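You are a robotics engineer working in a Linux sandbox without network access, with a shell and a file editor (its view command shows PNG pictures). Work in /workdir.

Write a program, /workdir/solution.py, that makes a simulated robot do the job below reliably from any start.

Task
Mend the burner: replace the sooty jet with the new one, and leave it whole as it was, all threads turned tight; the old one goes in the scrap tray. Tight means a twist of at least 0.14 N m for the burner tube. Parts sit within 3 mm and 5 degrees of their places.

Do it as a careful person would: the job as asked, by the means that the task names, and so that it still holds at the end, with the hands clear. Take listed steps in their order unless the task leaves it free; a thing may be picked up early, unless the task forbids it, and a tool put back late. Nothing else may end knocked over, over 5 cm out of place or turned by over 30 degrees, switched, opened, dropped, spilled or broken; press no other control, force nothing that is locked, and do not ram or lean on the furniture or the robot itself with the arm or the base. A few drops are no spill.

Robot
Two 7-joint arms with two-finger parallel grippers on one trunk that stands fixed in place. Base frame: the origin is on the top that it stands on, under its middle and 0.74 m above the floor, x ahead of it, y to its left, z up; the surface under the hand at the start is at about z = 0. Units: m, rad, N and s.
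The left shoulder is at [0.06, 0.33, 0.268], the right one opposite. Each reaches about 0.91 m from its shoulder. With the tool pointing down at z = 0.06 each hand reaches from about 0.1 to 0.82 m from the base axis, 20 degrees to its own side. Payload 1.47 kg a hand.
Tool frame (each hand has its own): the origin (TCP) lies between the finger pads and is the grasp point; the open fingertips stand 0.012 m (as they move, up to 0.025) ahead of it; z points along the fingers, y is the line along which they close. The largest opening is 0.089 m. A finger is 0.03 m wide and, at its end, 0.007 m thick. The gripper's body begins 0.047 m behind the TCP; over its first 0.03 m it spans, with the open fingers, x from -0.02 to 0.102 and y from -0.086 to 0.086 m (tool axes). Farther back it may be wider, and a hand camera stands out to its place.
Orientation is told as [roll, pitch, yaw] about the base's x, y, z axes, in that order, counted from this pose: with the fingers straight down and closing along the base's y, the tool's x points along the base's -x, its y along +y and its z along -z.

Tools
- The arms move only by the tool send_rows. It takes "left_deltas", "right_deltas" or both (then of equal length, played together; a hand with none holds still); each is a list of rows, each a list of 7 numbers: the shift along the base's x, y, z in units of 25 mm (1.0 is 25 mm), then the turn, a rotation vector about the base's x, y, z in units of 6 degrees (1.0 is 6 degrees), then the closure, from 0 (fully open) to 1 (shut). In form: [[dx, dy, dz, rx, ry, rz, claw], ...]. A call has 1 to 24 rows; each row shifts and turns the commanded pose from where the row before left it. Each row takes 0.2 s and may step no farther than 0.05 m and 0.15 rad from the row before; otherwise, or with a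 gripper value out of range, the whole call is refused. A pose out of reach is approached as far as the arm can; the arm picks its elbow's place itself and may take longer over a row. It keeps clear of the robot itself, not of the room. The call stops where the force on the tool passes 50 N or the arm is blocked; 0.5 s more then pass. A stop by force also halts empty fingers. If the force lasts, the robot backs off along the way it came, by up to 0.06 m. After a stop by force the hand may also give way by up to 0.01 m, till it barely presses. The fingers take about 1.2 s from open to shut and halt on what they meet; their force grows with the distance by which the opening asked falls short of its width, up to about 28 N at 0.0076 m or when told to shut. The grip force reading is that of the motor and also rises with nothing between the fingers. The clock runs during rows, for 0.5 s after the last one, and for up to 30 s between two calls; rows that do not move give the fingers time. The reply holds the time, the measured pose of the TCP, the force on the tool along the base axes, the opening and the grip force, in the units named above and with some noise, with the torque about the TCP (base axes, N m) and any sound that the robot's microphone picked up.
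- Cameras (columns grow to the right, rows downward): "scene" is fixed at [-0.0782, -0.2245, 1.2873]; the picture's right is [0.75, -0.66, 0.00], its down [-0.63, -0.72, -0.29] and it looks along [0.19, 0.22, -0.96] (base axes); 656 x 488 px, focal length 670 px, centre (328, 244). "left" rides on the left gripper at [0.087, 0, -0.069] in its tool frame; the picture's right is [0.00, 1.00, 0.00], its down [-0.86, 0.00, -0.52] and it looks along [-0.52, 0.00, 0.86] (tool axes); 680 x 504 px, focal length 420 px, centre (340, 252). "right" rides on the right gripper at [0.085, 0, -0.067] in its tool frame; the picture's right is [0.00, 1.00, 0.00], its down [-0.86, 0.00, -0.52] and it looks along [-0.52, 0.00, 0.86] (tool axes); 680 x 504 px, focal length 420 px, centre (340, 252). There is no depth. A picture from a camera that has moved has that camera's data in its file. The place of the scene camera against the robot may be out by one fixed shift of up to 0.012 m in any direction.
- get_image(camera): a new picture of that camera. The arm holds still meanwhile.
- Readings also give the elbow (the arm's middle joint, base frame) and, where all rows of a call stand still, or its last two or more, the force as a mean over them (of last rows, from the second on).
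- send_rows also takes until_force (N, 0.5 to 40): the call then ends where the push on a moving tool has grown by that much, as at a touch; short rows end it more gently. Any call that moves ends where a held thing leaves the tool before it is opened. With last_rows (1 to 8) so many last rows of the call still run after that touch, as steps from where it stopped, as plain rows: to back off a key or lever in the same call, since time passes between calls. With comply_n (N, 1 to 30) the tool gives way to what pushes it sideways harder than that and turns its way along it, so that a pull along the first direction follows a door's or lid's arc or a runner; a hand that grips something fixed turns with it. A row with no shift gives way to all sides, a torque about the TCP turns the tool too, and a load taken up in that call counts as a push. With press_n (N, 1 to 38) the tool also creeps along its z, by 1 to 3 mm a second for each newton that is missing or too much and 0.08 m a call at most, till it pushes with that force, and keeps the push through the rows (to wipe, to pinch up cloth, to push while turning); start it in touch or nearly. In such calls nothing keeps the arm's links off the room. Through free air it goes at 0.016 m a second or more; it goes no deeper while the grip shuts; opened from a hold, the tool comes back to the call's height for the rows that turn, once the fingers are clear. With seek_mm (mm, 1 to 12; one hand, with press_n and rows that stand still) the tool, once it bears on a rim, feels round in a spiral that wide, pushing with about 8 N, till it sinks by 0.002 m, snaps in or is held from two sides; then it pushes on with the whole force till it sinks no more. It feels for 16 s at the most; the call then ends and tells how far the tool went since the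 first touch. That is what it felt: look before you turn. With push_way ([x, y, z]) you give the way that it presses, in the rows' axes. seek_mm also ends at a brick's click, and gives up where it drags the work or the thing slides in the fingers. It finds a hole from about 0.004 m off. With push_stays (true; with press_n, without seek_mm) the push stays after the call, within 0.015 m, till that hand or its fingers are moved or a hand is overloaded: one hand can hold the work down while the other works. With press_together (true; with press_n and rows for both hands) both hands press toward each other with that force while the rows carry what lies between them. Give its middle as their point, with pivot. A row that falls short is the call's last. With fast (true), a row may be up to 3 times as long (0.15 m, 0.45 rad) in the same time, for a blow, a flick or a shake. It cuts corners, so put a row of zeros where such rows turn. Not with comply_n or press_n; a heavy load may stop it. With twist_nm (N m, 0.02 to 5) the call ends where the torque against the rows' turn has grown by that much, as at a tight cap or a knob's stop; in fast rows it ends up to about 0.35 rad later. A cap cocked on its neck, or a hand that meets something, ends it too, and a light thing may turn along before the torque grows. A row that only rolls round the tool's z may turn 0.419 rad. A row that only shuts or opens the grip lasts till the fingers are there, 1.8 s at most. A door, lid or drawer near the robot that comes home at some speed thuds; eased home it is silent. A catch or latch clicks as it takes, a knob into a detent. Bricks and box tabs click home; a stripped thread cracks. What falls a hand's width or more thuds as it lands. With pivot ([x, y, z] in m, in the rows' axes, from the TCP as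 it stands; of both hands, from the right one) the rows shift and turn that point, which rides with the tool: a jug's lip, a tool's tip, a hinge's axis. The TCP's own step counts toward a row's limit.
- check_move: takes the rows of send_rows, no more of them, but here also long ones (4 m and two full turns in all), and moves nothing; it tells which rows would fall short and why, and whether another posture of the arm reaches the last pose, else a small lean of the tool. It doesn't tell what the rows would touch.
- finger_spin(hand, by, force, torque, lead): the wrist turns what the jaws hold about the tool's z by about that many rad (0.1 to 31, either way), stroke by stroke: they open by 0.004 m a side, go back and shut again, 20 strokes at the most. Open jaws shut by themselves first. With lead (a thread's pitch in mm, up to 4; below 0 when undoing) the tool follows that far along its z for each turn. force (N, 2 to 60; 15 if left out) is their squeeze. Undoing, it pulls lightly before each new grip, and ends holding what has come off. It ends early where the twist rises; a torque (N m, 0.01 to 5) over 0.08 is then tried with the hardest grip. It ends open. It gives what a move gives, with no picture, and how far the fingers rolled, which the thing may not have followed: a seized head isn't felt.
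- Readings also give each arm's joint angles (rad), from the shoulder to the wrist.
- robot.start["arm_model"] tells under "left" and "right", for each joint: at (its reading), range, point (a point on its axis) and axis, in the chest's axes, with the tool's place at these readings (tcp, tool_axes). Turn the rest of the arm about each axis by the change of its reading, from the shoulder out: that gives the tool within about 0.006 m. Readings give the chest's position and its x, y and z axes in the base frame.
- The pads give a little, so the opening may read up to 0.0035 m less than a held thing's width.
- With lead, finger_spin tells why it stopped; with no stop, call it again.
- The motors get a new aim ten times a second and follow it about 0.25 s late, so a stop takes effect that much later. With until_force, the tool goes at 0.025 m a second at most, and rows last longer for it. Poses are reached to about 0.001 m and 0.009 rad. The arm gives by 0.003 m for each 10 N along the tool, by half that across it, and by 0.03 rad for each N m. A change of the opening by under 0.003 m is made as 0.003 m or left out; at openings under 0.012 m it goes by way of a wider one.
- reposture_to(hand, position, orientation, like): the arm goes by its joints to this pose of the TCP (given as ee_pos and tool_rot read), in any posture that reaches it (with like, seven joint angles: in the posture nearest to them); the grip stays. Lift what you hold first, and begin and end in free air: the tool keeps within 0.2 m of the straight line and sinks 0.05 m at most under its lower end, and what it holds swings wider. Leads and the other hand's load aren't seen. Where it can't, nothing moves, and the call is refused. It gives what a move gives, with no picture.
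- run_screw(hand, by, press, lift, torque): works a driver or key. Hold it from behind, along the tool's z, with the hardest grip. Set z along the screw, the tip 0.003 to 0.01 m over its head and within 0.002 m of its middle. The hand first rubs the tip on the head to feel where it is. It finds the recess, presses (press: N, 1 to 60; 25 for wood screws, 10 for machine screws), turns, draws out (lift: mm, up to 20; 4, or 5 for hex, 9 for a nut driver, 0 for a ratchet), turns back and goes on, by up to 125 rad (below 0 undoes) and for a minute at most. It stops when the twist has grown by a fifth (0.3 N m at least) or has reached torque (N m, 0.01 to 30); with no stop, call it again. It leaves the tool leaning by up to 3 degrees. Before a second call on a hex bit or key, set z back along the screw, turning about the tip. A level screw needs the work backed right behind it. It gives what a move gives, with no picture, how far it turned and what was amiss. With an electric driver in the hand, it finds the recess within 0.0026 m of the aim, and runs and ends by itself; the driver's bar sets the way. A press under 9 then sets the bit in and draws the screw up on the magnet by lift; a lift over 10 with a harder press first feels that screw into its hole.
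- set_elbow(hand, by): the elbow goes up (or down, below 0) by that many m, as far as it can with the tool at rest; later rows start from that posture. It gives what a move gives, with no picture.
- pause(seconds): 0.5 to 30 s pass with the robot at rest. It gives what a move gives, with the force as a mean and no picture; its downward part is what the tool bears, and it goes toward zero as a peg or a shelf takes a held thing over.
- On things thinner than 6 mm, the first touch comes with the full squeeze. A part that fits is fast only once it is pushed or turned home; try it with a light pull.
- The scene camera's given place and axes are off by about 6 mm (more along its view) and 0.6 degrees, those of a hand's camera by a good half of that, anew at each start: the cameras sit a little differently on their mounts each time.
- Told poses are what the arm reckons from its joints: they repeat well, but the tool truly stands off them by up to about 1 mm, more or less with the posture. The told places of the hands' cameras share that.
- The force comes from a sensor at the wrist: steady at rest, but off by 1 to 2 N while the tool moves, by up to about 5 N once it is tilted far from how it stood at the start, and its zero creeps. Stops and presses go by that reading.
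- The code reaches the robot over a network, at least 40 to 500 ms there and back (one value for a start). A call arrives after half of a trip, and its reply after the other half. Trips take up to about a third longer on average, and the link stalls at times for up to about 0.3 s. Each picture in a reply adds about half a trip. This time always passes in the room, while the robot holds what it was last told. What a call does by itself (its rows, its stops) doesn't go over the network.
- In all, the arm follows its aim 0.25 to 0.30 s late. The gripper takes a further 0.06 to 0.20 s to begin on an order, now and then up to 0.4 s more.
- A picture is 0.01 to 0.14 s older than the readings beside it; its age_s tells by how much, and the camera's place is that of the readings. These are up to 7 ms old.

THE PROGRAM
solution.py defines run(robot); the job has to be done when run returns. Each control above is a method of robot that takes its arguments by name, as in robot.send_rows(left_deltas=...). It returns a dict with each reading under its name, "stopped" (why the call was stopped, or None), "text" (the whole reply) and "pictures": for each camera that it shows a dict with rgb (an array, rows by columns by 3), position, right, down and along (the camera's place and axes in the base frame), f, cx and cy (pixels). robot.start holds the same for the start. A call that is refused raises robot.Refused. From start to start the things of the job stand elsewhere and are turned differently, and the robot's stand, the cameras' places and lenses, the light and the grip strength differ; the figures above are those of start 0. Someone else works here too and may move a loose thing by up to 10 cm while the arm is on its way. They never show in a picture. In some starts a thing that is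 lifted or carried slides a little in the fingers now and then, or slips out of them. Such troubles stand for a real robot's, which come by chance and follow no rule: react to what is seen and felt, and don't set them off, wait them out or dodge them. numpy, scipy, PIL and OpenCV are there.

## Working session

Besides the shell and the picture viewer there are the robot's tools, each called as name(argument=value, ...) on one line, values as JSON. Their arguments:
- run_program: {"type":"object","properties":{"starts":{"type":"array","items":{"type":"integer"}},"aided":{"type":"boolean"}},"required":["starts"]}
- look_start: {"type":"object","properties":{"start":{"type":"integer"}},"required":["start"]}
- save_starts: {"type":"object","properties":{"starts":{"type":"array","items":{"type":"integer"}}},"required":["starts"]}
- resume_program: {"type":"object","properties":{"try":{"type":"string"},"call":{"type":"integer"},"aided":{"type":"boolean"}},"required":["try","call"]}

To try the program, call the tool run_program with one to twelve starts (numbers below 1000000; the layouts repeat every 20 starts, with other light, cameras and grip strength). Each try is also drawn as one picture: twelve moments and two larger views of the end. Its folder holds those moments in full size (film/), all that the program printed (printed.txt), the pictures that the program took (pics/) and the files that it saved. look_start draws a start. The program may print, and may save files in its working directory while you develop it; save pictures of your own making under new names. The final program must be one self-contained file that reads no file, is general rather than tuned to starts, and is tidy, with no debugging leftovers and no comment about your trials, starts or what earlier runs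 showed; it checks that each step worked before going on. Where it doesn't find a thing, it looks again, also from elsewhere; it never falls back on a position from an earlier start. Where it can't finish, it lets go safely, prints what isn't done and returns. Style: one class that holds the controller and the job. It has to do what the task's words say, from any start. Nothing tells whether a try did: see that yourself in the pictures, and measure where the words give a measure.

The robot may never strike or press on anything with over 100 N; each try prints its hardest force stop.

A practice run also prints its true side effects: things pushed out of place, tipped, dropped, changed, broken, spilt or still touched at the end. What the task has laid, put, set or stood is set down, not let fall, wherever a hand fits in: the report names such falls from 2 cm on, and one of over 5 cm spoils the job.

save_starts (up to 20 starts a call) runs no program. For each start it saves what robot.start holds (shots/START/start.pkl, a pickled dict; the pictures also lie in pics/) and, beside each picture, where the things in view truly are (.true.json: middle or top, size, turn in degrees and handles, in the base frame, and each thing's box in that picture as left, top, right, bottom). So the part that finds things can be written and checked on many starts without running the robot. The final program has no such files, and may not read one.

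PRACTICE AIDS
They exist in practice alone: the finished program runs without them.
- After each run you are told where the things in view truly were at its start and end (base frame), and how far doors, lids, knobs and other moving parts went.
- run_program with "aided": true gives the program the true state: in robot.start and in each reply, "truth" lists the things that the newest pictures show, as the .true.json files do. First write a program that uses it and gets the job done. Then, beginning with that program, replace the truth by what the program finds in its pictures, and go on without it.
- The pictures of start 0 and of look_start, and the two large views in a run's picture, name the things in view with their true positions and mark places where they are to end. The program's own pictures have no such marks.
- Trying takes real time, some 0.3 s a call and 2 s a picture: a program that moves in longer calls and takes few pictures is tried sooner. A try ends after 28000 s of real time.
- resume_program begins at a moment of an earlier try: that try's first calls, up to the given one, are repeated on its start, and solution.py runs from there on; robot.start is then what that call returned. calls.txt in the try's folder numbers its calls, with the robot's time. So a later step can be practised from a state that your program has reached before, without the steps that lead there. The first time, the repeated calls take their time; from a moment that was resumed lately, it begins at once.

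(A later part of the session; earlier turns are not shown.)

```bash
cd /workdir; cat dev/final.sh; wc -l src/*; cat src/e_job.py
```

```text
#!/bin/bash
# build the final solution.py
cd /workdir; cat src/[a-e]_*.py | grep -v 'self\.note(' > solution.py; python -c "import ast;ast.parse(open('solution.py').read())"; wc -l solution.py; awk 'length>120{print FILENAME":"FNR": "length}' solution.py
  315 src/a_geom.py
  150 src/b_vis.py
  106 src/c_room.py
  218 src/d_find.py
 1146 src/e_job.py
 1935 total


# ---------------------------------------------------------------------------------------------
# The robot and its job

# Poses from which the right hand's camera looks over the table, above everything on it.
SURVEY = [(0.30, -0.22, 0.33, -30, 20), (0.30, 0.02, 0.33, -20, 20), (0.26, 0.25, 0.33, -40, 20),
          (0.18, 0.17, 0.33, -110, 20), (0.22, -0.06, 0.33, -110, 20), (0.52, -0.14, 0.33, 180, 15),
          (0.50, 0.03, 0.33, -170, 18), (0.46, 0.19, 0.33, -160, 20)]
PARKED = {"left": (0.25, 0.58, 0.33, -127, 0), "right": (0.33, -0.36, 0.33, 180, 0)}
PARKED_JOINTS = {"left": [-0.9, -0.5, 0.0, 2.25, 0.0, 1.45, 0.0], "right": [-0.1, -0.5, 0.0, 2.25, 0.0, 1.45, 0.0]}
YAWS = range(0, 360, 30)
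LEAST_QUALITY = {"burner": 0.45, "tray": 0.3, "shield": 0.33, "tube": 0.36, "old jet": 0.36, "new jet": 0.36}
TRAY_FLOOR = 0.003
SEARCH_PATTERN = [(0, 0), (0.0015, 0), (0.0015, 180), (0.0015, 90), (0.0015, 270), (0.003, 0), (0.003, 180)]
TIGHT_TORQUE = 0.25
TRIES = 12


class Setback(Exception):
    """A step went wrong and may be tried again, once the parts named have been found anew."""

    def __init__(self, what, *parts):
        super().__init__(what)
        self.parts = parts


class BurnerRepair:
    """The right hand does the work and carries the camera; the left one holds the burner down."""

    def __init__(self, robot):
        self.robot, self.state = robot, robot.start
        self.aim, self.aim_axes = {}, {}
        self.opening = dict.fromkeys(SHOULDERS, FULL_OPENING)
        for hand in SHOULDERS:
            self.sync(hand)
        self.mount, self.grey = np.zeros(6), None
        self.heights = self.room = None
        self.parts = {}
        self.fitted = ["old jet", "tube", "shield"]
        self.held = self.holder = self.grip = self.unloaded = None
        self.knob, self.vanes, self.screwed_on = 0.0, 0.0, THREAD_TURN
        self.failed_grasps = []
        self.kept_free = np.zeros((0, 3))
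        self.setbacks, self.chance = 0, np.random.default_rng(0)

    # -- Moving ---------------------------------------------------------------------------------

    def sync(self, hand):
        """Take the measured pose of the hand as its commanded one."""
        self.aim[hand], self.aim_axes[hand] = self.measured(hand)

    def measured(self, hand):
        place = np.array(self.state[f"{hand}_ee_pos"])
        axes = Rotation.from_euler("xyz", self.state[f"{hand}_tool_rot"]).as_matrix() @ POINTING_DOWN
        joints = np.degrees(self.state[f"{hand}_joint angles"])
        roll = (joints[4] + joints[6]) * (1 if hand == "left" else -1)
        about = neutral_yaw(hand, place) + roll
        yaw = about + wrap(bearing(axes[:, 1]) - 90 - about)
        return np.array([*place, yaw, np.degrees(np.arctan2(axes[2, 0], -axes[2, 2]))]), axes

    def row(self, hand, shift=(0, 0, 0), turn=(0, 0, 0)):
        return [*(np.array(shift) / 0.025).tolist(), *(np.array(turn) / 6).tolist(),
                float(1 - self.opening[hand] / FULL_OPENING)]

    def rows_along(self, hand, path):
        rows, place, axes = [], self.aim[hand][:3], self.aim_axes[hand]
        for pose in path:
            turn = Rotation.from_matrix(hand_axes(pose) @ axes.T).as_rotvec(degrees=True)
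            rows.append(self.row(hand, pose[:3] - place, turn))
            place, axes = pose[:3], hand_axes(pose)
        return rows

    def send(self, hand, rows, **options):
        """Play the rows and tell whether they all ran. Losing the held part is a setback."""
        self.state = self.robot.send_rows(**{f"{hand}_deltas": rows}, **options)
        if self.held and not self.grips(self.holder, self.held):
            self.sync(hand)
            lost, self.held = self.held, None
            self.parts[lost] = carried(self.aim[self.holder], self.grip)
            if lost in self.fitted:
                self.fitted.remove(lost)
            raise Setback(f"the {lost} slipped out of the fingers", lost)
        return not self.state["stopped"]

    def grips(self, hand, name):
        excess = width_of(name, self.grip[3]) - width_of(name, 0)
        least, most = np.array(HANDLING[name]["widths"]) + [excess / 2, excess]
        return least < self.state[f"{hand}_opening"] < most and "left the tool" not in self.state["text"]

    def follow(self, hand, goals, step=0.04, **options):
        """Go straight from goal to goal, and tell whether the hand has arrived."""
        brisk = not options and not self.held and self.aim[hand][2] > 0.2 and min(goal[2] for goal in goals) > 0.2
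        path = interpolate([self.aim[hand], *goals], step, 15 if brisk else 7.5)
        for first in range(0, len(path), 24):
            part = path[first:first + 24]
            ran = self.send(hand, self.rows_along(hand, part), **({"fast": True} if brisk else options))
            self.aim[hand], self.aim_axes[hand] = part[-1], hand_axes(part[-1])
            gap = self.measured(hand)[0] - part[-1]
            if not ran or np.linalg.norm(gap[:3]) > 0.012 or np.abs(gap[3:]).max() > 6:
                self.sync(hand)
                return False
        return True

    def move(self, hand, *goals, step=0.04):
        """Go through free air from goal to goal, and make up for what the hand is off at the last."""
        if not self.follow(hand, goals, step):
            raise Setback(f"the {hand} hand did not get where it was sent")
        if np.linalg.norm((self.measured(hand)[0] - goals[-1])[:3]) > 0.0009:
            self.sync(hand)
            if goals[-1][2] < 0.22:
                self.follow(hand, goals[-1:])

    def feel(self, hand, goal, force=3.0, step=0.004):
        """Go gently toward the goal until something is touched; returns the distance left."""
        self.follow(hand, [goal], step, until_force=force)
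        return np.linalg.norm((goal - self.aim[hand])[:3])

    def roll(self, angle, rate=22.0, **options):
        """Turn the right hand about its own axis, anticlockwise as seen from above."""
        count = int(np.ceil(abs(angle) / rate))
        turn = -self.aim_axes["right"][:, 2] * angle / count
        ran = self.send("right", [self.row("right", turn=turn)] * count, **options)
        self.sync("right")
        return ran

    def press(self, force, seconds=1.0, **options):
        """Press straight down with the right hand, giving way sideways."""
        options = options or {"comply_n": 2}
        self.send("right", [self.row("right")] * round(seconds / 0.2), press_n=force, push_way=[0, 0, -1], **options)
        self.sync("right")

    def set_opening(self, hand, opening):
        self.opening[hand] = opening
        self.send(hand, [self.row(hand)])

    def release(self, hand, name):
        """Open the fingers just wide enough to clear the part."""
        self.held = None
        self.set_opening(hand, self.open_for(name))
        self.sync(hand)

    def open_for(self, name):
        return opening_for(name, self.grip[3])

    # -- Keeping clear --------------------------------------------------------------------------

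    def gap(self, points, ignore=()):
        """How near the points come to anything that stands on the table."""
        cells = np.clip(np.round((points - ROOM_CORNER) / CELL).astype(int), 0, np.array(self.room.shape) - 1)
        fixed = self.room[tuple(cells.T)] + np.maximum(points[:, 2] - CELL * self.room.shape[2], 0)
        return min([fixed.min()] + [distance_to_part(points, name, pose) for name, pose in self.everything().items()
                                    if name not in ignore and name != self.held])

    def everything(self):
        burner = self.parts["burner"]
        return {**self.parts, "knob": knob_pose(burner, self.knob), **{name: seated(name, burner) for name in self.fitted}}

    def clearance(self, path, opening, ignore=(), loaded=False, hand="right"):
        """How near a hand, and what it holds, comes to the table's things along the path."""
        shape = hand_points(opening)
        points = np.array([shape @ hand_axes(pose).T + pose[:3] for pose in path])
        over_table = points[:, shape[:, 2] < -0.02, 2].min()
        points = [points.reshape(-1, 3)]
        if loaded:
            points.append(np.vstack([piece for pose in path for piece in placed(self.held, carried(pose, self.grip))]))
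            over_table = min(over_table, points[1][:, 2].min())
        wrists = np.vstack([wrist_middles(hand, pose) for pose in path])
        return min(over_table, self.gap(np.vstack(points), ignore), self.gap(wrists) - WRIST_RADIUS)

    def crossing(self, hand, opening, start, goal):
        """Both poses, raised as little as lets the hand go straight from the one to the other."""
        loaded = self.holder == hand and self.held is not None
        opening = self.open_for(self.held) if loaded else max(opening, 0.028)

        def room(path):
            return np.inf if self.room is None else self.clearance(path, opening, (), loaded, hand)

        at_ends = min(max(room([raised(pose, up)]) for up in (0, 0.05, 0.1)) for pose in (start, goal))
        for height in np.arange(max(min(start[2], goal[2]), 0.05), 0.41, 0.01):
            ends = [raised(pose, max(height - pose[2], 0)) for pose in (start, goal)]
            if room([ends[0], *interpolate(ends, 0.012, 8)]) > np.clip(at_ends - 0.002, 0.006, 0.014):
                break
        return ends

    def route(self, hand, goal, opening):
        """A low way to the goal that is clear of everything, and on which the hand turns away from the robot."""
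        start, crossing = self.aim[hand], functools.partial(self.crossing, hand, opening)
        if apart(start, goal) < 0.05 and abs(goal - start)[3:].max() < 20:
            return [*crossing(start, goal), goal]
        leaving, arriving = crossing(start, in_the_open(start)), crossing(in_the_open(goal), goal)
        return [*leaving, *crossing(leaving[1], arriving[0]), *arriving, goal]

    def travel(self, hand, goal):
        """Go to the goal by a clear way, and see that the elbow stays up and the forearm high over the table."""
        self.move(hand, *self.route(hand, unwound(hand, goal), self.opening[hand]))
        sunk = highest_elbow(hand, wrist_middles(hand, goal)[1])[2] - self.state[f"{hand}_elbow"][2]
        if sunk > 0.04:
            self.state = self.robot.set_elbow(hand=hand, by=float(sunk - 0.01))
            self.sync(hand)

    def reaches(self, hand, opening, *goals):
        """Whether the hand can travel to the first of the goals and go straight on to the others."""
        return self.can_follow(hand, opening, *self.route(hand, goals[0], opening), *goals)

    def can_follow(self, hand, opening, *goals):
        paths = (interpolate([self.aim[hand], *goals], 0.12 * scale, 40 * scale) for scale in (1, 2, 4))
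        rows = self.rows_along(hand, next(path for path in paths if len(path) <= 24))
        rows = [[*row[:6], float(1 - opening / FULL_OPENING)] for row in rows]
        return "every row is in reach" in self.robot.check_move(**{f"{hand}_deltas": rows})["text"]

    def back_out(self, hand):
        """Lean and shift a low hand, if the robot's own body keeps it from going straight up."""
        start, loaded = self.aim[hand], self.holder == hand and self.held is not None
        if start[2] > 0.2 or self.can_follow(hand, self.opening[hand], raised(start, 0.12)):
            return
        opening = self.open_for(self.held) if loaded else self.opening[hand]
        goals = [start + [*(far * toward(way)[:2]), 0.01, 0, lean] for far, way, lean in itertools.product(
            (0, 0.03, 0.06), range(0, 360, 45), (0, 20, -20)) if (far or not way) and abs(start[4] + lean) < 50]
        least = min(self.clearance([start], opening, (), loaded, hand) - 0.003, 0.004)
        for goal in sorted(goals, key=lambda goal: 4 * crowding(goal) + apart(goal, start) + abs(goal[4]) / 1000):
            way = [goal, raised(goal, 0.12)]
            if (self.clearance(interpolate([start, *way], 0.012, 8), opening, (), loaded, hand) > least
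                    and self.can_follow(hand, opening, *way)):
                self.follow(hand, way, step=0.02)
                return

    def rank(self, hand, poses, openings, ignore=(), costs=0.0, least=0.002):
        """The numbers of the poses that are clear, also from above, the best first.

        After setbacks the ranking is shaken a little, so that other ways get their turn.
        """
        ranked = []
        for index, (opening, cost) in enumerate(np.broadcast(openings, costs + np.zeros(len(poses)))):
            pose = unwound(hand, poses[index])
            twist = abs(pose[3] - neutral_yaw(hand, pose))
            if twist < 168 and (room := self.clearance([pose], opening, ignore, hand=hand)) > least:
                above = self.clearance([raised(pose, up) for up in (0.02, 0.05, 0.1)], opening, ignore, hand=hand)
                room = min(room, above)
                cost += abs(pose[3] - self.aim[hand][3]) + 4 * max(twist - 130, 0)
                cost += 20000 * max(0.015 - room, 0) + 60000 * max(0.002 - room, 0)
                cost += 10000 * (crowding(pose) + stretch(hand, pose))
                cost += 40 * self.setbacks * self.chance.random()
                if above > max(least, -0.006):
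                    ranked.append((cost, index))
        return [index for _, index in sorted(ranked)]

    def choose(self, hand, poses, openings, hover=0.0, ignore=(), costs=0.0, least=0.002):
        """The best of the poses that is clear and in reach."""
        for index in self.rank(hand, poses, openings, ignore, costs, least)[:40]:
            pose = unwound(hand, poses[index])
            if self.reaches(hand, np.broadcast_to(openings, len(poses))[index], raised(pose, hover), pose):
                return pose
        return None

    def free_spots(self, radius, count, avoided=()):
        """Bare places near the burner, away from the avoided points, with room for a thing of this radius."""
        ground = GROUND[::2, ::2].reshape(-1, 3)
        taken = [GROUND[self.heights > 0], *avoided] + [
            np.vstack([*placed(name, pose), pose[:3]]) for name, pose in self.everything().items() if name != self.held]
        room = cKDTree(np.vstack(taken)[:, :2]).query(ground[:, :2])[0] - radius
        ground, room = ground[room > 0.012, :2], room[room > 0.012]
        right, left, pole, burner = (np.linalg.norm(ground - place[:2], axis=1) for place in (
            SHOULDERS["right"], SHOULDERS["left"], np.zeros(2), self.parts["burner"]))
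        cost = burner + 4 * np.maximum([0.03 - room, 0.27 - right, right - 0.6, 0.27 - left, 0.17 - pole], 0).sum(0)
< truncated lines 276-846 >
... (0.006, 0.016):
            self.follow("right", [raised(start, height)], step=0.003)
            self.state = self.robot.pause(seconds=0.5)
            self.note("weight", None, None, self.unloaded - self.state["right_wrist_force"][2])
            if self.unloaded - self.state["right_wrist_force"][2] > 5.5:
                self.follow("right", [start], step=0.002)
                return False
        return True

    def take_off_tube(self):
        if "tube" in self.fitted:
            low, high = self.roll_range()
            if not self.held and not self.pick("tube", [(low, 0)]):
                raise Setback("the hand does not get at the tube")
            for _ in range(int(2 * THREAD_TURN / (high - low + 1)) + 3):
                if self.screwed_on < -30 and self.lifts_free():
                    break
                if self.aim["right"][3] > low + 5:
                    self.regrip_tube(low)
                self.press(10)
                before = self.aim["right"][3]
                self.loosen(high)
                self.screwed_on -= self.aim["right"][3] - before
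                self.press(1)
            else:
                raise Setback("the tube does not come off")
            self.grip = grip_of(self.aim["right"], raised(seated("tube", self.parts["burner"]), 0.020))
            self.fitted.remove("tube")
        self.clear_away("tube")

    def get_over_old_jet(self):
        """Bring the right hand over the jet; returns the side from which the left one is to come, and the grip."""
        name = "old jet"
        for side in self.holding_sides():
            grasps = [grasp_pose(name, seated(name, self.parts["burner"]), side + turn, -12) for turn in (0, 15, 30)]
            grasp = self.choose("right", grasps, HANDLING[name]["opening"], 0.08, self.own(name), least=-0.005)
            if grasp is not None:
                self.travel("right", raised(grasp, 0.08))
                if self.reaches("left", FULL_OPENING, self.holding_down(side, 0.16), self.holding_down(side)):
                    return side, grasp
        raise Setback("the hands do not get at the old jet")

    def pull_old_jet(self):
        """Draw the jet out of its socket while the left hand holds the burner down."""
        name = "old jet"
        self.opening.update(right=HANDLING[name]["opening"], left=FULL_OPENING)
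        side, grasp = self.get_over_old_jet()
        self.travel("left", self.holding_down(side, 0.16))
        self.move("left", self.holding_down(side, 0.07))
        self.confirm("burner", [self.look()])
        self.move("left", self.holding_down(side, 0.045))
        if self.feel("left", self.holding_down(side), force=4, step=0.005) > 0.004:
            raise Setback("the left hand met something on its way to the burner", "burner")
        self.set_opening("left", 0.0)
        if not 0.070 < self.state["left_opening"] < 0.083:
            raise Setback("the left hand missed the burner", "burner")
        self.move("right", raised(grasp, 0.04))
        self.confirm("burner", [self.look()], span=0.005)
        jet = seated(name, self.parts["burner"])
        self.close_on(name, jet, grasp_pose(name, jet, *grasp[3:]))
        self.move("right", raised(self.aim["right"], 0.03), step=0.004)
        self.fitted.remove(name)
        self.withdraw_left()
        self.confirm("burner", [self.look()])

    def scrap_old_jet(self):
        name = "old jet"
        if name in self.fitted:
            if self.held:
                self.release("right", name)
            self.pull_old_jet()
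        elif not self.held:
            if self.in_tray(self.parts[name]):
                return
            if not self.pick(name, self.ways_to_lift(name)):
                self.lay_anew(name)
                raise Setback("the old jet had to be laid anew")

        tray = self.parts["tray"]
        poses = [raised(self.resting(tray, yaw, tilt), TRAY_FLOOR)
                 for tilt in (0, -12, 15, -24, 30, 45) for yaw in YAWS]
        goal = self.choose("right", poses, self.open_for(name), 0.04, ("tray",), [3 * abs(pose[4]) for pose in poses])
        if goal is None:
            raise Setback("the hand does not get at the tray")
        self.travel("right", raised(goal, 0.04))
        self.confirm("tray", [self.look()], span=0.012)
        goal[:2] += (self.parts["tray"] - tray)[:2]
        self.move("right", raised(goal, 0.02))
        self.feel("right", raised(goal, -0.012), force=2.5, step=0.003)
        self.release("right", name)
        self.move("right", raised(self.aim["right"], 0.06))
        self.parts[name], quality = match_at_rest([self.look()], self.grey, name, self.parts["tray"], TRAY_FLOOR, 0.03)
        self.note("in tray", name, self.parts[name], quality)
        if quality < LEAST_QUALITY[name] or not self.in_tray(self.parts[name]):
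            raise Setback("the old jet is not seen in the tray", name)

    def peck(self, seat, force):
        """Press the held jet down toward this pose of the hand; returns by how much its foot ends off that."""
        foot = (carried(seat, self.grip)[:3] - HALF_LENGTH[self.held] * UP - seat[:3]) @ hand_axes(seat)
        above, here = raised(seat, 0.015), self.aim["right"]
        self.move("right", raised(here, max(above[2] - here[2], 0)), above, step=0.005)
        self.feel("right", seat, step=0.002)
        self.press(force, 1.4)
        self.press(1)
        off = self.aim["right"][:3] - seat[:3] + (self.aim_axes["right"] - hand_axes(seat)) @ foot
        self.note("depth", None, None, 1000 * off[2])
        return off

    def find_socket(self, seat):
        """Feel the rim with the held jet, then peck about; tells whether the jet is in so deep that it will stay."""
        def beside(far, way):
            return seat + [*(far * toward(seat[3] + way)), 0, 0]

        rim = self.peck(beside(0.0065, 90), 3)[2]
        for far, way in SEARCH_PATTERN if 0.007 < rim < 0.0135 else ():
            aim = beside(far, way)
            for force, enough in ((10, 0.0044), (12, 0.0042), (13, 0.0040)):
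                off = self.peck(aim, force)
                if rim - off[2] > enough:
                    return rim - off[2] < 0.007 and np.hypot(*off[:2]) < 0.004
                if rim - off[2] < 0.0014:
                    break
                aim[:2] += off[:2]
        return False

    def start_new_jet(self):
        """Stand the new jet in the mouth of the socket."""
        name = "new jet"
        self.take_to_stand(name)
        if not self.find_socket(self.line_up(range(0, 360, 15), hover=0.026)):
            self.move("right", raised(self.aim["right"], 0.03), step=0.005)
            self.lay_anew(name)
            raise Setback("the new jet did not find its socket", "burner")
        self.release("right", name)
        self.move("right", raised(self.aim["right"], 0.04))
        del self.parts[name]
        self.fitted.append(name)

    def fit_new_jet(self):
        """Press the jet home, with the pads across the way in which the arm gives, so that it stays straight."""
        name = "new jet"
        if name not in self.fitted:
            self.start_new_jet()
        hover, opening = 0.045, HANDLING[name]["opening"]
        jet, turns = seated(name, self.parts["burner"]), np.arange(-165, 166, 15)
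        grasp = self.choose("right", [grasp_pose(name, jet, neutral_yaw("right", jet) + turn, 0) for turn in turns],
                            opening, hover, self.own(name), costs=12.0 * abs(abs(turns) - 90))
        if grasp is None:
            raise Setback("the hand does not get at the new jet")
        self.opening["right"] = opening
        self.travel("right", raised(grasp, hover))
        height = self.seen_height(name)
        if height > 0.011:
            height = self.felt_height(name)
            self.set_opening("right", opening)
        jet = raised(seated(name, self.parts["burner"]), height)
        self.close_on(name, jet, grasp_pose(name, jet, grasp[3], 0))
        for force in (13, 17, 22, 28):
            self.press(force, 1.6)
            if "snap" in self.state["text"]:
                break
        self.press(1)
        self.release("right", name)
        self.move("right", raised(grasp, hover))
        self.confirm("burner", [self.look()])
        if self.felt_height(name) > 0.002:
            raise Setback("the new jet is not home")

    def felt_height(self, name):
        """How far above its seat a jet stands, by a touch of the shut fingers on its top."""
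        top = SEAT[name] + HALF_LENGTH[name] + fingertip_reach(0)
        touch = np.array([*self.parts["burner"][:2], top, *self.aim["right"][3:]])
        self.set_opening("right", 0.0)
        self.move("right", raised(touch, 0.016))
        self.feel("right", raised(touch, -0.005), force=2.5, step=0.002)
        height = self.aim["right"][2] - top
        self.note("felt", None, None, height * 1000)
        self.move("right", raised(touch, 0.025))
        if not -0.003 < height < 0.011:
            raise Setback(f"the {name} does not stand in its socket", name)
        return height

    def seen_height(self, name):
        """How far above its seat a picture from where the hand is shows a part."""
        view = self.look()
        self.confirm("burner", [view])
        return self.height_in_seat(name, [view])

    def screw_on_tube(self):
        low, high = self.roll_range()
        if "tube" not in self.fitted:
            self.take_from_above("tube")
            seat = self.line_up(np.arange(high, low, -45), hover=0.050)
            self.move("right", raised(seat, 0.03))
            self.feel("right", seat, step=0.003)
            self.press(10)
            if self.aim["right"][2] - seat[2] > 0.008:
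                self.press(10, seek_mm=4)
            del self.parts["tube"]
            self.fitted.append("tube")
            self.screwed_on = 0.0
        elif not self.held and not self.pick("tube", [(high, 0)]):
            raise Setback("the hand does not get at the tube")
        self.press(10)
        for _ in range(int(3 * THREAD_TURN / (high - low + 1)) + 24):
            before, easy = self.aim["right"][3], THREAD_TURN - 110 - self.screwed_on
            if before - low < 5:
                self.press(1, 0.6)
                self.regrip_tube(high)
                self.press(10)
                continue
            angle, rate = (easy, 18) if easy > 20 else (110, 5)
            free = self.roll(-min(angle, before - low), rate, press_n=10, comply_n=2, twist_nm=0.08)
            tight = not free and self.tighten(low - 25)
            self.screwed_on = min(self.screwed_on + before - self.aim["right"][3], THREAD_TURN)
            if tight:
                break
        self.press(1)
        self.release("right", "tube")
        self.move("right", raised(self.aim["right"], 0.05))
        if not tight or self.seen_height("tube") > 0.0028 or self.screwed_on < THREAD_TURN - 400:
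            self.take_off_tube()
            raise Setback("the tube did not go home on its thread")

    def tighten(self, limit):
        """Turn on in small steps while reading the twist; tells whether the tube is tight."""
        torques = [0.0]
        while len(torques) < 14 and self.aim["right"][3] > limit:
            self.roll(-3, press_n=10, comply_n=2)
            torques.append(self.state["right_ft_torque"][2])
            if torques[-1] >= TIGHT_TORQUE and torques[-2] >= 0.15:
                self.note("torques", torques)
                return True
        self.note("torques", torques)
        return len(torques) == 14 and min(torques[-4:]) >= 0.18

    def put_shield_back(self):
        name = "shield"
        if name in self.fitted:
            return
        self.take_from_above(name)
        yaw = self.aim["right"][3] + wrap(self.vanes - self.parts[name][3], 120)
        seat = self.line_up([yaw, yaw + 120, yaw - 120], hover=0.105)
        self.move("right", raised(seat, 0.098))
        self.feel("right", raised(seat, -0.004), step=0.005)
        self.press(4)
        if self.aim["right"][2] - seat[2] > 0.003:
            self.press(8, seek_mm=5)
        self.press(1)
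        self.release("right", name)
        self.move("right", raised(self.aim["right"], 0.07))
        del self.parts[name]
        self.fitted.append(name)
        if self.seen_height(name) > 0.0025:
            raise Setback("the shield is not home", name)

    # -- The job --------------------------------------------------------------------------------

    def attempt(self, step, part):
        """Do a step with a part; after a setback, find again what is missing and take the step up where it stands."""
        missing = []
        for self.setbacks in range(TRIES):
            try:
                if self.setbacks:
                    self.withdraw_left()
                    self.back_out("right")
                if self.parts and self.held not in self.fitted:
                    for hand in SHOULDERS:
                        self.straighten(hand)
                    if self.setbacks and not missing:
                        self.regroup()
                while missing:
                    self.find(missing[-1])
                    missing.pop()
                if self.held not in (None, part):
                    self.stand_aside()
                step()
                return True
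            except (Setback, self.robot.Refused) as setback:
                print(f"Setback: {setback}.")
                missing += [name for name in getattr(setback, "parts", ()) if name not in missing]
        return False

    def leave(self):
        """Put down what is still held, and take both hands away."""
        moves = [self.withdraw_left,
                 lambda: self.back_out("right"),
                 lambda: self.held and self.held not in self.fitted and self.stand_aside(),
                 lambda: self.held and self.let_go(),
                 lambda: self.move("right", raised(self.aim["right"], 0.33 - self.aim["right"][2]))]
        for move in moves:
            with contextlib.suppress(Setback, self.robot.Refused):
                move()

    def run(self):
        steps = [("look over the table", self.survey, None),
                 ("see how the new jet lies", self.look_at_new_jet, None),
                 ("take the wind shield off", self.take_off_shield, "shield"),
                 ("unscrew the burner tube", self.take_off_tube, "tube"),
                 ("put the sooty jet in the scrap tray", self.scrap_old_jet, "old jet"),
                 ("fit the new jet", self.fit_new_jet, "new jet"),
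                 ("screw the burner tube on tight", self.screw_on_tube, "tube"),
                 ("put the wind shield back", self.put_shield_back, "shield")]
        while steps and self.attempt(*steps[0][1:]):
            steps.pop(0)
        self.leave()
        print("Not done: " + "; ".join(step[0] for step in steps) + "." if steps else "The burner is mended.")


def run(robot):
    BurnerRepair(robot).run()
```

```bash
cd /workdir; cat src/d_find.py
```

```text
# ---------------------------------------------------------------------------------------------
# Recognising the parts

# Shield and tube have air holes near the foot: the radius of that band and where it begins and ends (mm).
AIR_HOLES = {"shield": (27.4, -42, -16), "tube": (12.2, -19, -5)}
FINGERTIPS_IN_CAMERA = np.array([0.0, 0.02, 0.107])


def burner_pieces(place, top):
    """The pieces of the burner that the outermost part on it leaves to be seen."""
    return placed("burner", standing("burner", place))[:{"shield": 2, "tube": 3}.get(top, 4)]


def whole_burner(place):
    return burner_pieces(place, "shield") + placed("shield", seated("shield", place))


def match_burner(views, guess, top, span):
    """The burner's pose within the span round the guess, and how well it fits."""
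    if top:
        cover = [np.vstack([piece, piece + 0.006 * UP]) for piece in placed(top, seated(top, guess))]
        views = [blocked(view, cover) for view in views]
    shift, _ = best_shift(views, burner_pieces(guess, top), level_shifts(span, max(0.001, span / 16)))
    return fit(views, lambda values: burner_pieces(values, top), guess + [*shift, 0, 0], [0.003, 0.003, 0, 0, 0])


def mount_from_fingertips(views):
    """The camera's mounting error as far as the wide open fingertips tell it."""
    median = np.median([view["rgb"] for view in views], axis=0).mean(2, keepdims=True).repeat(3, 2)
    view = with_edges(views[0], np.clip(median, 0.4 * np.median(median), 0.8 * np.median(median)))
    place, axes = view["tool"]
    tips = [box(-0.0147, 0.0147, side * 0.0446, side * 0.0523, -0.0046, 0.0104) @ axes.T + place for side in (1, -1)]
    correct_view(view, np.zeros(6))
    shifts = box(-0.012, 0.012, -0.012, 0.012, -0.018, 0.018, spacing=0.0012) @ view["axes"]
    shift = -1000 * view["axes"] @ best_shift([view], tips, shifts)[0]

    def model(mount):
        correct_view(view, mount)
        return tips

    return fit([view], model, [*shift, 0, 0, 0], [2, 2, 2, 0, 0, 6], (8, 6, 4, 3, 2))[0]


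def calibrate(views, place, mount):
    """Fit the whole burner's place, and the camera's turn about the fingertips, to views from all round."""
    views = [dict(view) for view in views if len(outline(view, whole_burner(place))[0]) > 60]

    def turned_mount(values):
        turn = np.array([*values[2:], 0])
        return mount + [*np.cross(FINGERTIPS_IN_CAMERA, turn), *turn]

    def model(values):
        for view in views:
            correct_view(view, turned_mount(values))
        return whole_burner(values)

    shift, _ = best_shift(views, model([*place[:2], 0, 0]), level_shifts(0.024, 0.0015))
    values, quality = fit(views, model, [*(place[:2] + shift[:2]), 0, 0], [0.003, 0.003, 5, 5], (8, 6, 4, 3, 2, 2))
    return standing("burner", values), turned_mount(values), quality


def rest_poses(name, place, floor=0.0):
    """The ways in which a part may have come to rest at a place."""
    if name == "burner":
        return [standing(name, place)]
    if name == "tray":
        return [standing(name, place, heading) for heading in range(0, 90, 10)]
    height = floor + (0.006 if "jet" in name else RADIUS[name])
    return [np.array([place[0], place[1], height, heading, 0.0]) for heading in range(0, 360, 15)] + [
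        raised(standing(name, place), floor)]


def perched_poses(name, pose):
    """The ways in which a lying part may rest on something low: a jet wholly, a longer part with one end."""
    if "jet" in name:
        return [perch for floor in (0.006, 0.012, 0.018, 0.024) for perch in rest_poses(name, pose, floor)]
    return [pose + [0, 0, HALF_LENGTH[name] * np.sin(np.radians(abs(pitch))), turn, pitch]
            for turn in (0, 180) for pitch in (-24, -18, -12, -6, 6, 12, 18, 24)]


def settled(name, pose):
    """The pose that a part takes when it is let go of on the table."""
    if lies(pose):
        return rest_poses(name, pose)[0] + [0, 0, 0, bearing(part_axes(pose)[:, 2]), 0]
    return standing(name, pose, pose[3])


def askew_poses(name, burner):
    """The ways in which a part may have come to rest on the burner without being in its seat."""
    seat = seated(name, burner)
    if name == "shield":
        return [raised(seat, 0.005)] + [seat + [*(0.00045 * lean * toward(side) + 0.004 * UP), side, -lean]
                                        for side in range(0, 360, 30) for lean in (6, 12)]
    if name == "tube":
        return [seat + [*(0.00065 * lean * toward(side) + 0.006 * UP), side, -lean]
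                for side in range(0, 360, 20) for lean in range(8, 65, 8)]
    # Distance from the axis, height, turn and pitch: by the boss, on the top, over its edge, and on the foot.
    ledges = [(0.018, 0.069, turn, 0) for turn in (60, 90, 120, -60, -90, -120)]
    ledges += [(0.027, 0.068, turn, 0) for turn in range(0, 360, 30)]
    ledges += [(0.028, 0.067, turn, -slope * np.cos(np.radians(turn)))
               for turn in (-30, 0, 30, 150, 180, 210) for slope in (20, 40)]
    ledges += [(0.045, 0.018, turn, 0) for turn in (90, -90)]
    return [np.array([*(seat[:2] + far * toward(side)[:2]), height, side + turn, pitch])
            for far, height, turn, pitch in ledges for side in range(0, 360, round(0.5 / far))]


def match(views, name, guesses, span):
    """The best fitting pose within the span round the guesses, and how well it fits."""
    shifts, rough = level_shifts(span, max(0.001, span / 16)), []
    for guess in guesses:
        shift, share = best_shift(views, placed(name, guess), shifts)
        rough.append((share, guess + [*shift, 0, 0]))
    fits = []
    for _, pose in sorted(rough, key=lambda entry: -entry[0])[:4]:
        scales = [0.003, 0.003, 0, 8 * (name == "tray" or lies(pose)), 0]
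        fits.append(fit(views, lambda values: placed(name, values), pose, scales, (4, 3, 2, 2)))
    return max(fits, key=lambda entry: entry[1], default=(None, 0.0))


def brightness(view, points):
    """Relative brightness of the picture at a 2-d array of points, and where they are in view."""
    pixels = project(view, points)
    return np.log(lookup(view["rgb"], pixels).mean(2) + 10), lookup(view["open"], pixels) > 0


def vane_bearing(views, shield):
    """The direction of one of the three vanes in the top of a standing shield."""
    angles = np.arange(0, 360, 1.5)
    top = shield[:3] + UP * HALF_LENGTH["shield"]
    spokes = np.array([[top + radius * toward(angle) for radius in np.linspace(0.012, 0.024, 7)] for angle in angles])
    across = np.array([0.0022 * toward(angle + 90) for angle in angles])[:, None]
    ridge = np.zeros(len(angles))
    for view in views:
        (left, _), (middle, seen), (right, _) = (brightness(view, spokes + side * across) for side in (-1, 0, 1))
        ridge += (np.clip(middle - np.maximum(left, right), -0.1, 0.4) * seen).mean(1)
    return angles[ndimage.gaussian_filter1d(ridge.reshape(3, -1).sum(0), 1, mode="wrap").argmax()]


def knob_bearing(views, burner):
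    """The side of the burner's red body on which its dark gas knob stands."""
    angles = np.arange(0, 360, 3)
    outward = np.array([toward(angle) for angle in angles])
    ring = burner[:3] + 0.039 * outward
    red, count = np.zeros((2, len(angles)))
    for view in views:
        pixels, sight = project(view, ring[None]), view["place"] - ring
        seen = (lookup(view["open"], pixels)[0] > 0) & ((sight * outward).sum(1) > 0.05 * np.linalg.norm(sight, axis=1))
        red, count = red + seen * lookup(view["rgb"], pixels)[0, :, 0], count + seen
    red = (red + 0.3 * red.sum() / (count.sum() + 1)) / (count + 0.3)
    return angles[ndimage.gaussian_filter1d(red, 2, mode="wrap").argmin()]


def flipped(pose):
    return pose * [1, 1, 1, 1, -1] + [0, 0, 0, 180, 0]


def colour_contrast(views, grey, name, pose):
    """How much more of a part's colour the pictures show inside its outline than close round it."""
    coloured, area = np.zeros(2), np.ones(2)
    for view in views:
        shape, mask = np.zeros_like(view["open"]), colour_mask(view, grey, name)
        for piece in placed(name, pose):
            cv2.fillConvexPoly(shape, cv2.convexHull(np.round(project(view, piece) * 16).astype(np.int32)), 1, shift=4)
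        ring = cv2.dilate(shape, np.ones((21, 21))) - cv2.dilate(shape, np.ones((7, 7)))
        zones = np.array([shape, ring]) * view["open"]
        coloured, area = coloured + (zones * mask).sum((1, 2)), area + zones.sum((1, 2))
    inside, around = coloured / area
    return inside - around


def match_at_rest(views, grey, name, place, floor, span):
    """The pose in which a part rests near a place, and how well it fits; a jet must have its colour, too."""
    def best(guesses):
        pose, quality = match(views, name, guesses, span)
        return pose, quality * (colour_contrast(views, grey, name, pose) / 0.6 if "jet" in name else 1)

    flat = best(rest_poses(name, place, floor))
    if name == "tray" or len(views) < 2 or flat[1] > 0.6 or not lies(flat[0]):
        return flat
    perched = best(perched_poses(name, flat[0]))
    return perched if perched[1] > 1.25 * flat[1] else flat


def match_on_burner(views, grey, name, burner):
    """The pose in which a part rests askew on the burner, and how well it fits."""
    pose, quality = match(views, name, askew_poses(name, burner), 0.005)
    if name == "shield":
        return pose, quality
    pose, quality = fit(views, lambda values: placed(name, values), pose, [0.002, 0.002, 0.002, 6, 8], (3, 2, 2))
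    if name == "tube":
        return pose, quality
    pose[4] = np.clip(pose[4], -44, 44)
    return pose, quality * min(colour_contrast(views, grey, name, pose) / 0.4, 1.2)


def hole_evidence(views, name, pose):
    """How much the pictures show of air holes where a shield or tube in this pose has them."""
    radius, low, high = AIR_HOLES[name]
    axes = part_axes(pose)
    band = turned(*[(radius, z) for z in np.linspace(low, high, 12)], sides=90).reshape(12, 90, 3)
    points, outward = band @ axes.T + pose[:3], band * [1, 1, 0] @ axes.T * 1000 / radius
    total = 0.0
    for view in views:
        sight = view["place"] - points
        facing = (sight * outward).sum(2) > 0.3 * np.linalg.norm(sight, axis=2)
        light, seen = brightness(view, points)
        total += (np.abs(light - np.median(light, axis=0)) * facing * seen.all(0)).sum()
    return total


def foot_down(views, name, pose):
    """The pose, turned end for end if the pictures show the foot of the part at its other end."""
    ends, evidence = zip(*(match(views, name, [end], 0.003) for end in (pose, flipped(pose))))
    if name in AIR_HOLES:
        evidence = [hole_evidence(views, name, end) for end in ends]
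    return ends[int(evidence[1] > (evidence[0] if lies(pose) else 2 * evidence[0] + 1))]
```

```bash
cd /workdir; sed -n 270,580p src/e_job.py
```

```text
        return spots

    # -- Looking --------------------------------------------------------------------------------

    def look(self):
        """A picture from the right hand, its fingers masked."""
        pose, axes = self.measured("right")
        view = make_view(self.robot.get_image(camera="right")["pictures"]["right"], self.mount, (pose[:3], axes))
        view["load"] = placed(self.held, carried(pose, self.grip)) if self.held and self.holder == "right" else []
        fingers = finger_pieces(self.state["right_opening"], margin=0.0005 if self.held else 0.002)
        return blocked(view, [piece @ axes.T + pose[:3] for piece in fingers])

    def look_from(self, pose):
        """A picture from this pose, with the fingers out of the way if they are empty."""
        self.travel("right", pose)
        if not self.held and self.opening["right"] < FULL_OPENING:
            self.set_opening("right", FULL_OPENING)
        return self.look()

    def unhidden(self, views, name, place):
        """The views without what hides the named part: the held one and those nearer the camera."""
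        others = [(other, pose) for other, pose in self.everything().items()
                  if other not in (*self.own(name), self.held, "tray") and apart(pose, place) > RADIUS[other]]
        return [blocked(view, view["load"] + [
            piece for other, pose in others for piece in placed(other, pose)
            if np.linalg.norm(pose[:3] - view["place"]) < np.linalg.norm(place[:3] - view["place"])]) for view in views]

    def look_over_table(self):
        poses = [unwound("right", pose) for pose in SURVEY]
        if abs(poses[-1][3] - self.aim["right"][3]) < abs(poses[0][3] - self.aim["right"][3]):
            poses.reverse()
        return [self.look_from(pose) for pose in poses
                if not self.held or self.clearance([pose], FULL_OPENING, loaded=True) > 0.01]

    def look_at(self, name, place, count=2):
        """Close pictures of a place, from different sides."""
        views, yaws = [], []
        near = 0.15 if "jet" in name else 0.22
        for _ in range(count):
            poses, costs = [], []
            for yaw, tilt, distance in itertools.product(YAWS, (10, 30), (near, near + 0.07, near + 0.15)):
                pose = aiming(place, distance, yaw, tilt)
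                camera = pose[:3] + hand_axes(pose) @ CAMERA
                sight = place[:3] + np.linspace(0.25, 1, 20)[:, None] * (camera - place[:3])
                if (all(abs(wrap(yaw - other)) > 80 for other in yaws) and self.gap(sight, self.own(name)) > 0.004
                        and self.clearance([pose], 0.028, loaded=bool(self.held)) > 0.015):
                    poses.append(pose)
                    costs.append(1500 * distance + 3 * tilt)
            pose = self.choose("right", poses, FULL_OPENING, costs=costs, least=0.012)
            if pose is not None:
                views.append(self.look_from(pose))
                yaws.append(pose[3])
        return views

    def own(self, name):
        return ("burner", *self.fitted) if name == "burner" or name in self.fitted else (name,)

    def confirm(self, name, views, span=0.008):
        """Check that a part still is about where it was, and note its exact pose."""
        name = self.own(name)[0]
        pose = self.parts[name]
        views = self.unhidden(views, name, pose)
        if name == "burner":
            pose, quality = match_burner(views, pose, self.fitted[-1] if self.fitted else None, span)
        else:
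            turns = (-10, 0, 10) if name == "tray" or lies(pose) else (0,)
            pose, quality = match(views, name, [pose + [0, 0, 0, turn, 0] for turn in turns], span)
        self.note("confirm", name, pose, quality, views)
        if quality < LEAST_QUALITY[name] * (0.6 if self.aim["right"][4] < -30 else 1):
            raise Setback(f"the {name} is not where it was", name)
        if name == "shield" and pose[4] == 90:
            pose[3] = vane_bearing(views, pose)
        self.parts[name] = pose

    def check_grip(self, view):
        """See how the held part sits in the fingers now."""
        pose = self.measured("right")[0]
        axes = hand_axes(pose)
        slides = np.array([[x, 0, z] for x in range(-10, 11) for z in range(-3, 17)]) / 1000
        pieces = placed(self.held, carried(pose, self.grip))
        _, unmoved = best_shift([view], pieces, slides[np.linalg.norm(slides, axis=1) < 0.0015] @ axes.T)
        shift, share = best_shift([view], pieces, slides @ axes.T)
        start = self.grip + ([shift @ axes[:, 0], shift @ axes[:, 2], 0, 0] if share > 1.15 * unmoved else 0)
        grip, quality = fit([view], lambda values: placed(self.held, carried(pose, values)), start, [5e-4, 5e-4, 1, 0])
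        self.note("grip", self.held, carried(pose, grip), quality, [view], before=carried(pose, self.grip))
        if quality > 0.25:
            self.grip = grip

    def height_in_seat(self, name, views):
        """How far above its seat in the burner the pictures show a part; infinite if it is not there."""
        pose = seated(name, self.parts["burner"])
        views = self.unhidden(views, "burner", pose)
        shift, _ = best_shift(views, placed(name, pose), np.arange(-0.003, 0.012, 0.0005)[:, None] * UP)
        found, quality = fit(views, lambda values: placed(name, values), pose + [*shift, 0, 0],
                             [0.0005, 0.0005, 0.002, 0, 0], (3, 2))
        self.note("seat", name, found, quality, views)
        return found[2] - pose[2] if quality > LEAST_QUALITY[name] else np.inf

    def find(self, name):
        """Search for a part that is not where it was thought to be."""
        if name in self.fitted:
            self.fitted.remove(name)
            self.parts[name] = seated(name, self.parts["burner"])
        last = self.parts.pop(name, None) if name in SEAT else self.parts[name]
        on_top = len(self.fitted) == PARTS_BENEATH.get(name)
        if on_top and last is not None and apart(last, self.parts["burner"]) < 0.06 and self.find_on_burner(name):
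            return
        for strictness in (1.35, 1.15, 1.0):
            views = self.look_over_table()
            self.review(views)
            if any(self.recognise(name, rough, strictness) for rough in self.likely_poses(name, views)):
                return
        if on_top and self.find_on_burner(name):
            return
        if name not in SEAT:
            self.parts[name] = last
        raise Setback(f"the {name} was not found", name)

    def review(self, views):
        """Note where shield and tube stand now, if they are set aside: a falling part may have pushed them."""
        for name in ("shield", "tube"):
            if name in self.parts and name != self.held:
                with contextlib.suppress(Setback):
                    self.confirm(name, views, span=0.025)

    def find_on_burner(self, name):
        """Whether a part has fallen into its seat, or has come to rest on the burner."""
        self.parts[name] = raised(seated(name, self.parts["burner"]), 0.01)
        views = self.look_at(name, self.parts[name])
        del self.parts[name]
        burner, quality = match_burner(views, self.parts["burner"], name, 0.01)
        if quality > LEAST_QUALITY["burner"]:
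            self.parts["burner"] = burner
        if self.height_in_seat(name, views) < (0.0025 if name == "shield" else 0.009):
            self.fitted.append(name)
            return True
        pose, quality = match_on_burner(views, self.grey, name, self.parts["burner"])
        self.note("askew", name, pose, quality, views)
        if quality > LEAST_QUALITY[name] + 0.1:
            self.parts[name] = foot_down(views, name, pose) if lies(pose) else pose
        return name in self.parts

    def recognise(self, name, rough, strictness=1.0):
        """Whether a close look shows the part near the rough pose; if so, its pose is noted."""
        self.parts[name] = rough
        views = self.unhidden(self.look_at(name, rough), name, rough)
        if name == "burner":
            pose, quality = match_burner(views, rough, self.fitted[-1] if self.fitted else None, 0.01)
        else:
            floor = TRAY_FLOOR if name != "tray" and self.in_tray(rough) else 0.0
            pose, quality = match_at_rest(views, self.grey, name, rough, floor, 0.008)
        self.note("find", name, pose, quality, views)
        found = quality > strictness * LEAST_QUALITY[name]
        if found:
            self.parts[name] = foot_down(views, name, pose) if name in SEAT else pose
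        elif name in SEAT:
            del self.parts[name]
        return found

    def in_tray(self, pose):
        tray = self.parts.get("tray")
        return tray is not None and np.abs((pose - tray)[:3] @ part_axes(tray)).max() < 0.038

    def coloured_places(self, name, views, height):
        radius = min(1.5 * RADIUS[name], 0.042)
        if name == "new jet":
            brass = [1.2 * (piece - pose[:3]) + pose[:3] for other, pose in self.everything().items()
                     if other in ("burner", "tube") for piece in placed(other, pose)]
            views = [blocked(view, brass) for view in views]
        score = blob_map(views, [colour_mask(view, self.grey, name) for view in views], height, radius)
        if self.heights is not None:
            score *= self.heights < 0.06
        self.note("peaks", name, [(p, score[tuple(np.round((p - ROOM_CORNER)[:2] / CELL).astype(int))]) for p in peaks(score, 4, 0.1)])
        return peaks(score, 3, max(0.15, 0.7 * score.max()))

    def likely_poses(self, name, views):
        """Rough poses at which the part may be, the best first."""
        if name == "new jet":
            return [rest_poses(name, place)[0] for place in self.coloured_places(name, views, 0.006)]
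        if name == "burner":
            found = [match_burner(views, standing(name, place), self.fitted[-1] if self.fitted else None, 0.03)
                     for place in self.coloured_places(name, views, 0.04)]
        else:
            if name == "tray":
                starts = [(place, 0.0, 0.012) for place in self.coloured_places(name, views, 0.01)]
            else:
                starts = [(place, 0.0, HALF_LENGTH[name]) for place in self.new_things(views, RADIUS[name])]
                starts.append((self.parts["tray"], TRAY_FLOOR, 0.032))
            found = [match(self.unhidden(views, name, place), name, rest_poses(name, place, floor), span)
                     for place, floor, span in starts]
        self.note("likely", name, found)
        return [pose for pose, _ in sorted(found, key=lambda entry: -entry[1])[:3]]

    def new_things(self, views, radius):
        """Places where something unknown, of about this radius or more, stands on what was bare table."""
        new = (carve_heights(views, self.grey) > 0) & ~ndimage.binary_dilation(self.heights > 0)
        new &= ~footprints(self.everything()) & ~BY_THE_TRUNK & ~BY_THE_RIGHT_ARM
        labels, count = ndimage.label(ndimage.binary_dilation(new, iterations=2))
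        islands = sorted((GROUND[new & (labels == label)] for label in range(1, count + 1)), key=len, reverse=True)
        return [island.mean(0) for island in islands[:6] if len(island) > (radius / CELL) ** 2]

    # -- Handling -------------------------------------------------------------------------------

    def choose_grasp(self, name, ways, hand, least, ignore=()):
        """The hand's pose in the best of the ways to grip a part (see grasp_pose), if any is possible."""
        part = self.everything()[name]
        grasps = [grasp_pose(name, part, *way) for way in ways]
        costs = [0.7 * index * lies(part) + 3 * abs(way[1]) + 40 * any(way[3:])
                 + 300 * sum(alike(grasp, failed) for failed in self.failed_grasps)
                 for index, (way, grasp) in enumerate(zip(ways, grasps))]
        return self.choose(hand, grasps, [opening_for(name, crosswise(part, way[0])) for way in ways],
                           HANDLING[name]["depth"] + 0.022, self.own(name) + ignore, costs, least)

    def pick(self, name, ways, hand="right", least=0.002):
        """Grip a part in the best of the ways; False if none of them is possible."""
        part, hover = self.everything()[name], HANDLING[name]["depth"] + 0.022
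        grasp = self.choose_grasp(name, ways, hand, least)
        if grasp is None:
            return False
        self.opening[hand] = opening_for(name, crosswise(part, grasp[3]))
        self.travel(hand, raised(grasp, hover))
        if hand == "right":
            self.confirm(name, [self.look()])
            now = self.everything()[name]
            turn = wrap(now[3] - part[3]) if lies(part) else 0.0
            offset = Rotation.from_euler("z", turn, degrees=True).apply(grasp[:3] - part[:3])
            grasp = np.array([*(now[:3] + offset), grasp[3] + turn, grasp[4]])
            part = now
        self.close_on(name, part, grasp, hand)
        return True

    def close_on(self, name, part, grasp, hand="right"):
        """Go down round a part and shut the fingers on it."""
        self.move(hand, raised(grasp, HANDLING[name]["depth"] + 0.008))
        left = self.feel(hand, grasp, step=0.005)
        if left > 0.003:
            self.failed_grasps.append(grasp)
            raise Setback(f"the fingers met something on the way down to the {name}", self.own(name)[0])
        if left > 0:
            self.move(hand, raised(self.aim[hand], 0.001))
        self.unloaded = self.state[f"{hand}_wrist_force"][2]
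        self.set_opening(hand, 0.0)
        self.grip = grip_of(self.measured(hand)[0], part)
        if not self.grips(hand, name):
            self.failed_grasps.append(grasp)
            self.release(hand, name)
            raise Setback(f"the fingers missed the {name}", self.own(name)[0])
        self.held, self.holder = name, hand

    def set_down(self, placements):
        """Set the held part down in the best of the (spot, yaw, tilt) ways, and let go of it."""
        name, hand = self.held, self.holder
        poses = [self.resting(*placement) for placement in placements]
        lift = HANDLING[name]["depth"] + 0.022
        goal = self.choose(hand, poses, self.open_for(name), lift, costs=8.0 * np.arange(len(poses)))
        if goal is None:
            raise Setback(f"there is no room to set the {name} down")
        self.travel(hand, raised(goal, 0.025))
        if self.feel(hand, raised(goal, -0.02), force=2.5, step=0.003) == 0:
            raise Setback(f"the {name} did not meet the table")
        self.parts[name] = settled(name, carried(self.aim[hand], self.grip))
        self.release(hand, name)
        self.move(hand, raised(self.aim[hand], lift))
        if hand == "right":
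            self.confirm(name, [self.look()], span=0.014)

    def resting(self, spot, yaw, tilt):
        """The hand's pose in which the held part, or else a fingertip, just touches the table at the spot."""
        pose = holding(self.grip, spot, yaw, tilt)
        tips = np.vstack(finger_pieces(width_of(self.held, self.grip[3]))) @ hand_axes(pose).T + pose[:3]
        return raised(pose, -np.vstack([*placed(self.held, carried(pose, self.grip)), tips])[:, 2].min())

    def take_to_stand(self, name):
        """Grip a part such that the right hand can hold it upright, first laying it anew if need be."""
        for _ in range(4):
            if not self.held:
                self.pick(name, self.ways_to_stand(name))
            if self.held and self.holder == "right" and 38 < self.grip[2] < 110:
                return
            self.lay_anew(name)
        raise Setback(f"the {name} cannot be taken", name)

    def ways_to_stand(self, name):
        """The ways to grip a loose part such that it can be held upright."""
        heading, pitch = self.parts[name][3:]
        if pitch > 77:
            return [(yaw, 0) for yaw in YAWS]
        if pitch > 45:
            return [(heading, 90 - pitch), (heading + 180, pitch - 90)]
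        return [(heading, tilt, HANDLING[name]["toward top"]) for tilt in (45, 55) if pitch > -45]

    def ways_to_lift(self, name):
        """The ways to grip a loose part if it need not be stood up, the best first."""
        part = self.parts[name]
        if not lies(part):
            return [(yaw, tilt) for tilt in (0, 15, -15) for yaw in YAWS]
        tilts, shifts = (0, -15, 15, 30, 45, -30), (0, 0.008, -0.008, 0.024, -0.024, 0.036, -0.036)
        along = [(part[3] + turn, tilt, shift) for shift in shifts for tilt in tilts for turn in (0, 180)
                 if abs(shift) < HALF_LENGTH[name]]
        across = [(part[3] + turn, tilt, shift) for shift in shifts[:3] for tilt in tilts for turn in (90, -90)
                  if width_of(name, 90) < FULL_OPENING]
        return [(*way, aside) for way in along + across for aside in (0, 1, -1)]

    def lay_anew(self, name):
        """Lay a part where, and pointing as, the slanted right hand can take it."""
        pitch = self.parts[name][4]
        ways = self.ways_to_lift(name) if pitch > -45 else [(yaw, -30) for yaw in YAWS]
        least = -0.004 - 0.002 * self.setbacks  # the map errs on the safe side, and the hand feels its way down
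        if not self.held and not self.pick(name, ways, least=least):
            self.park("right")
            if not self.pick(name, ways, "left", least=least):
```

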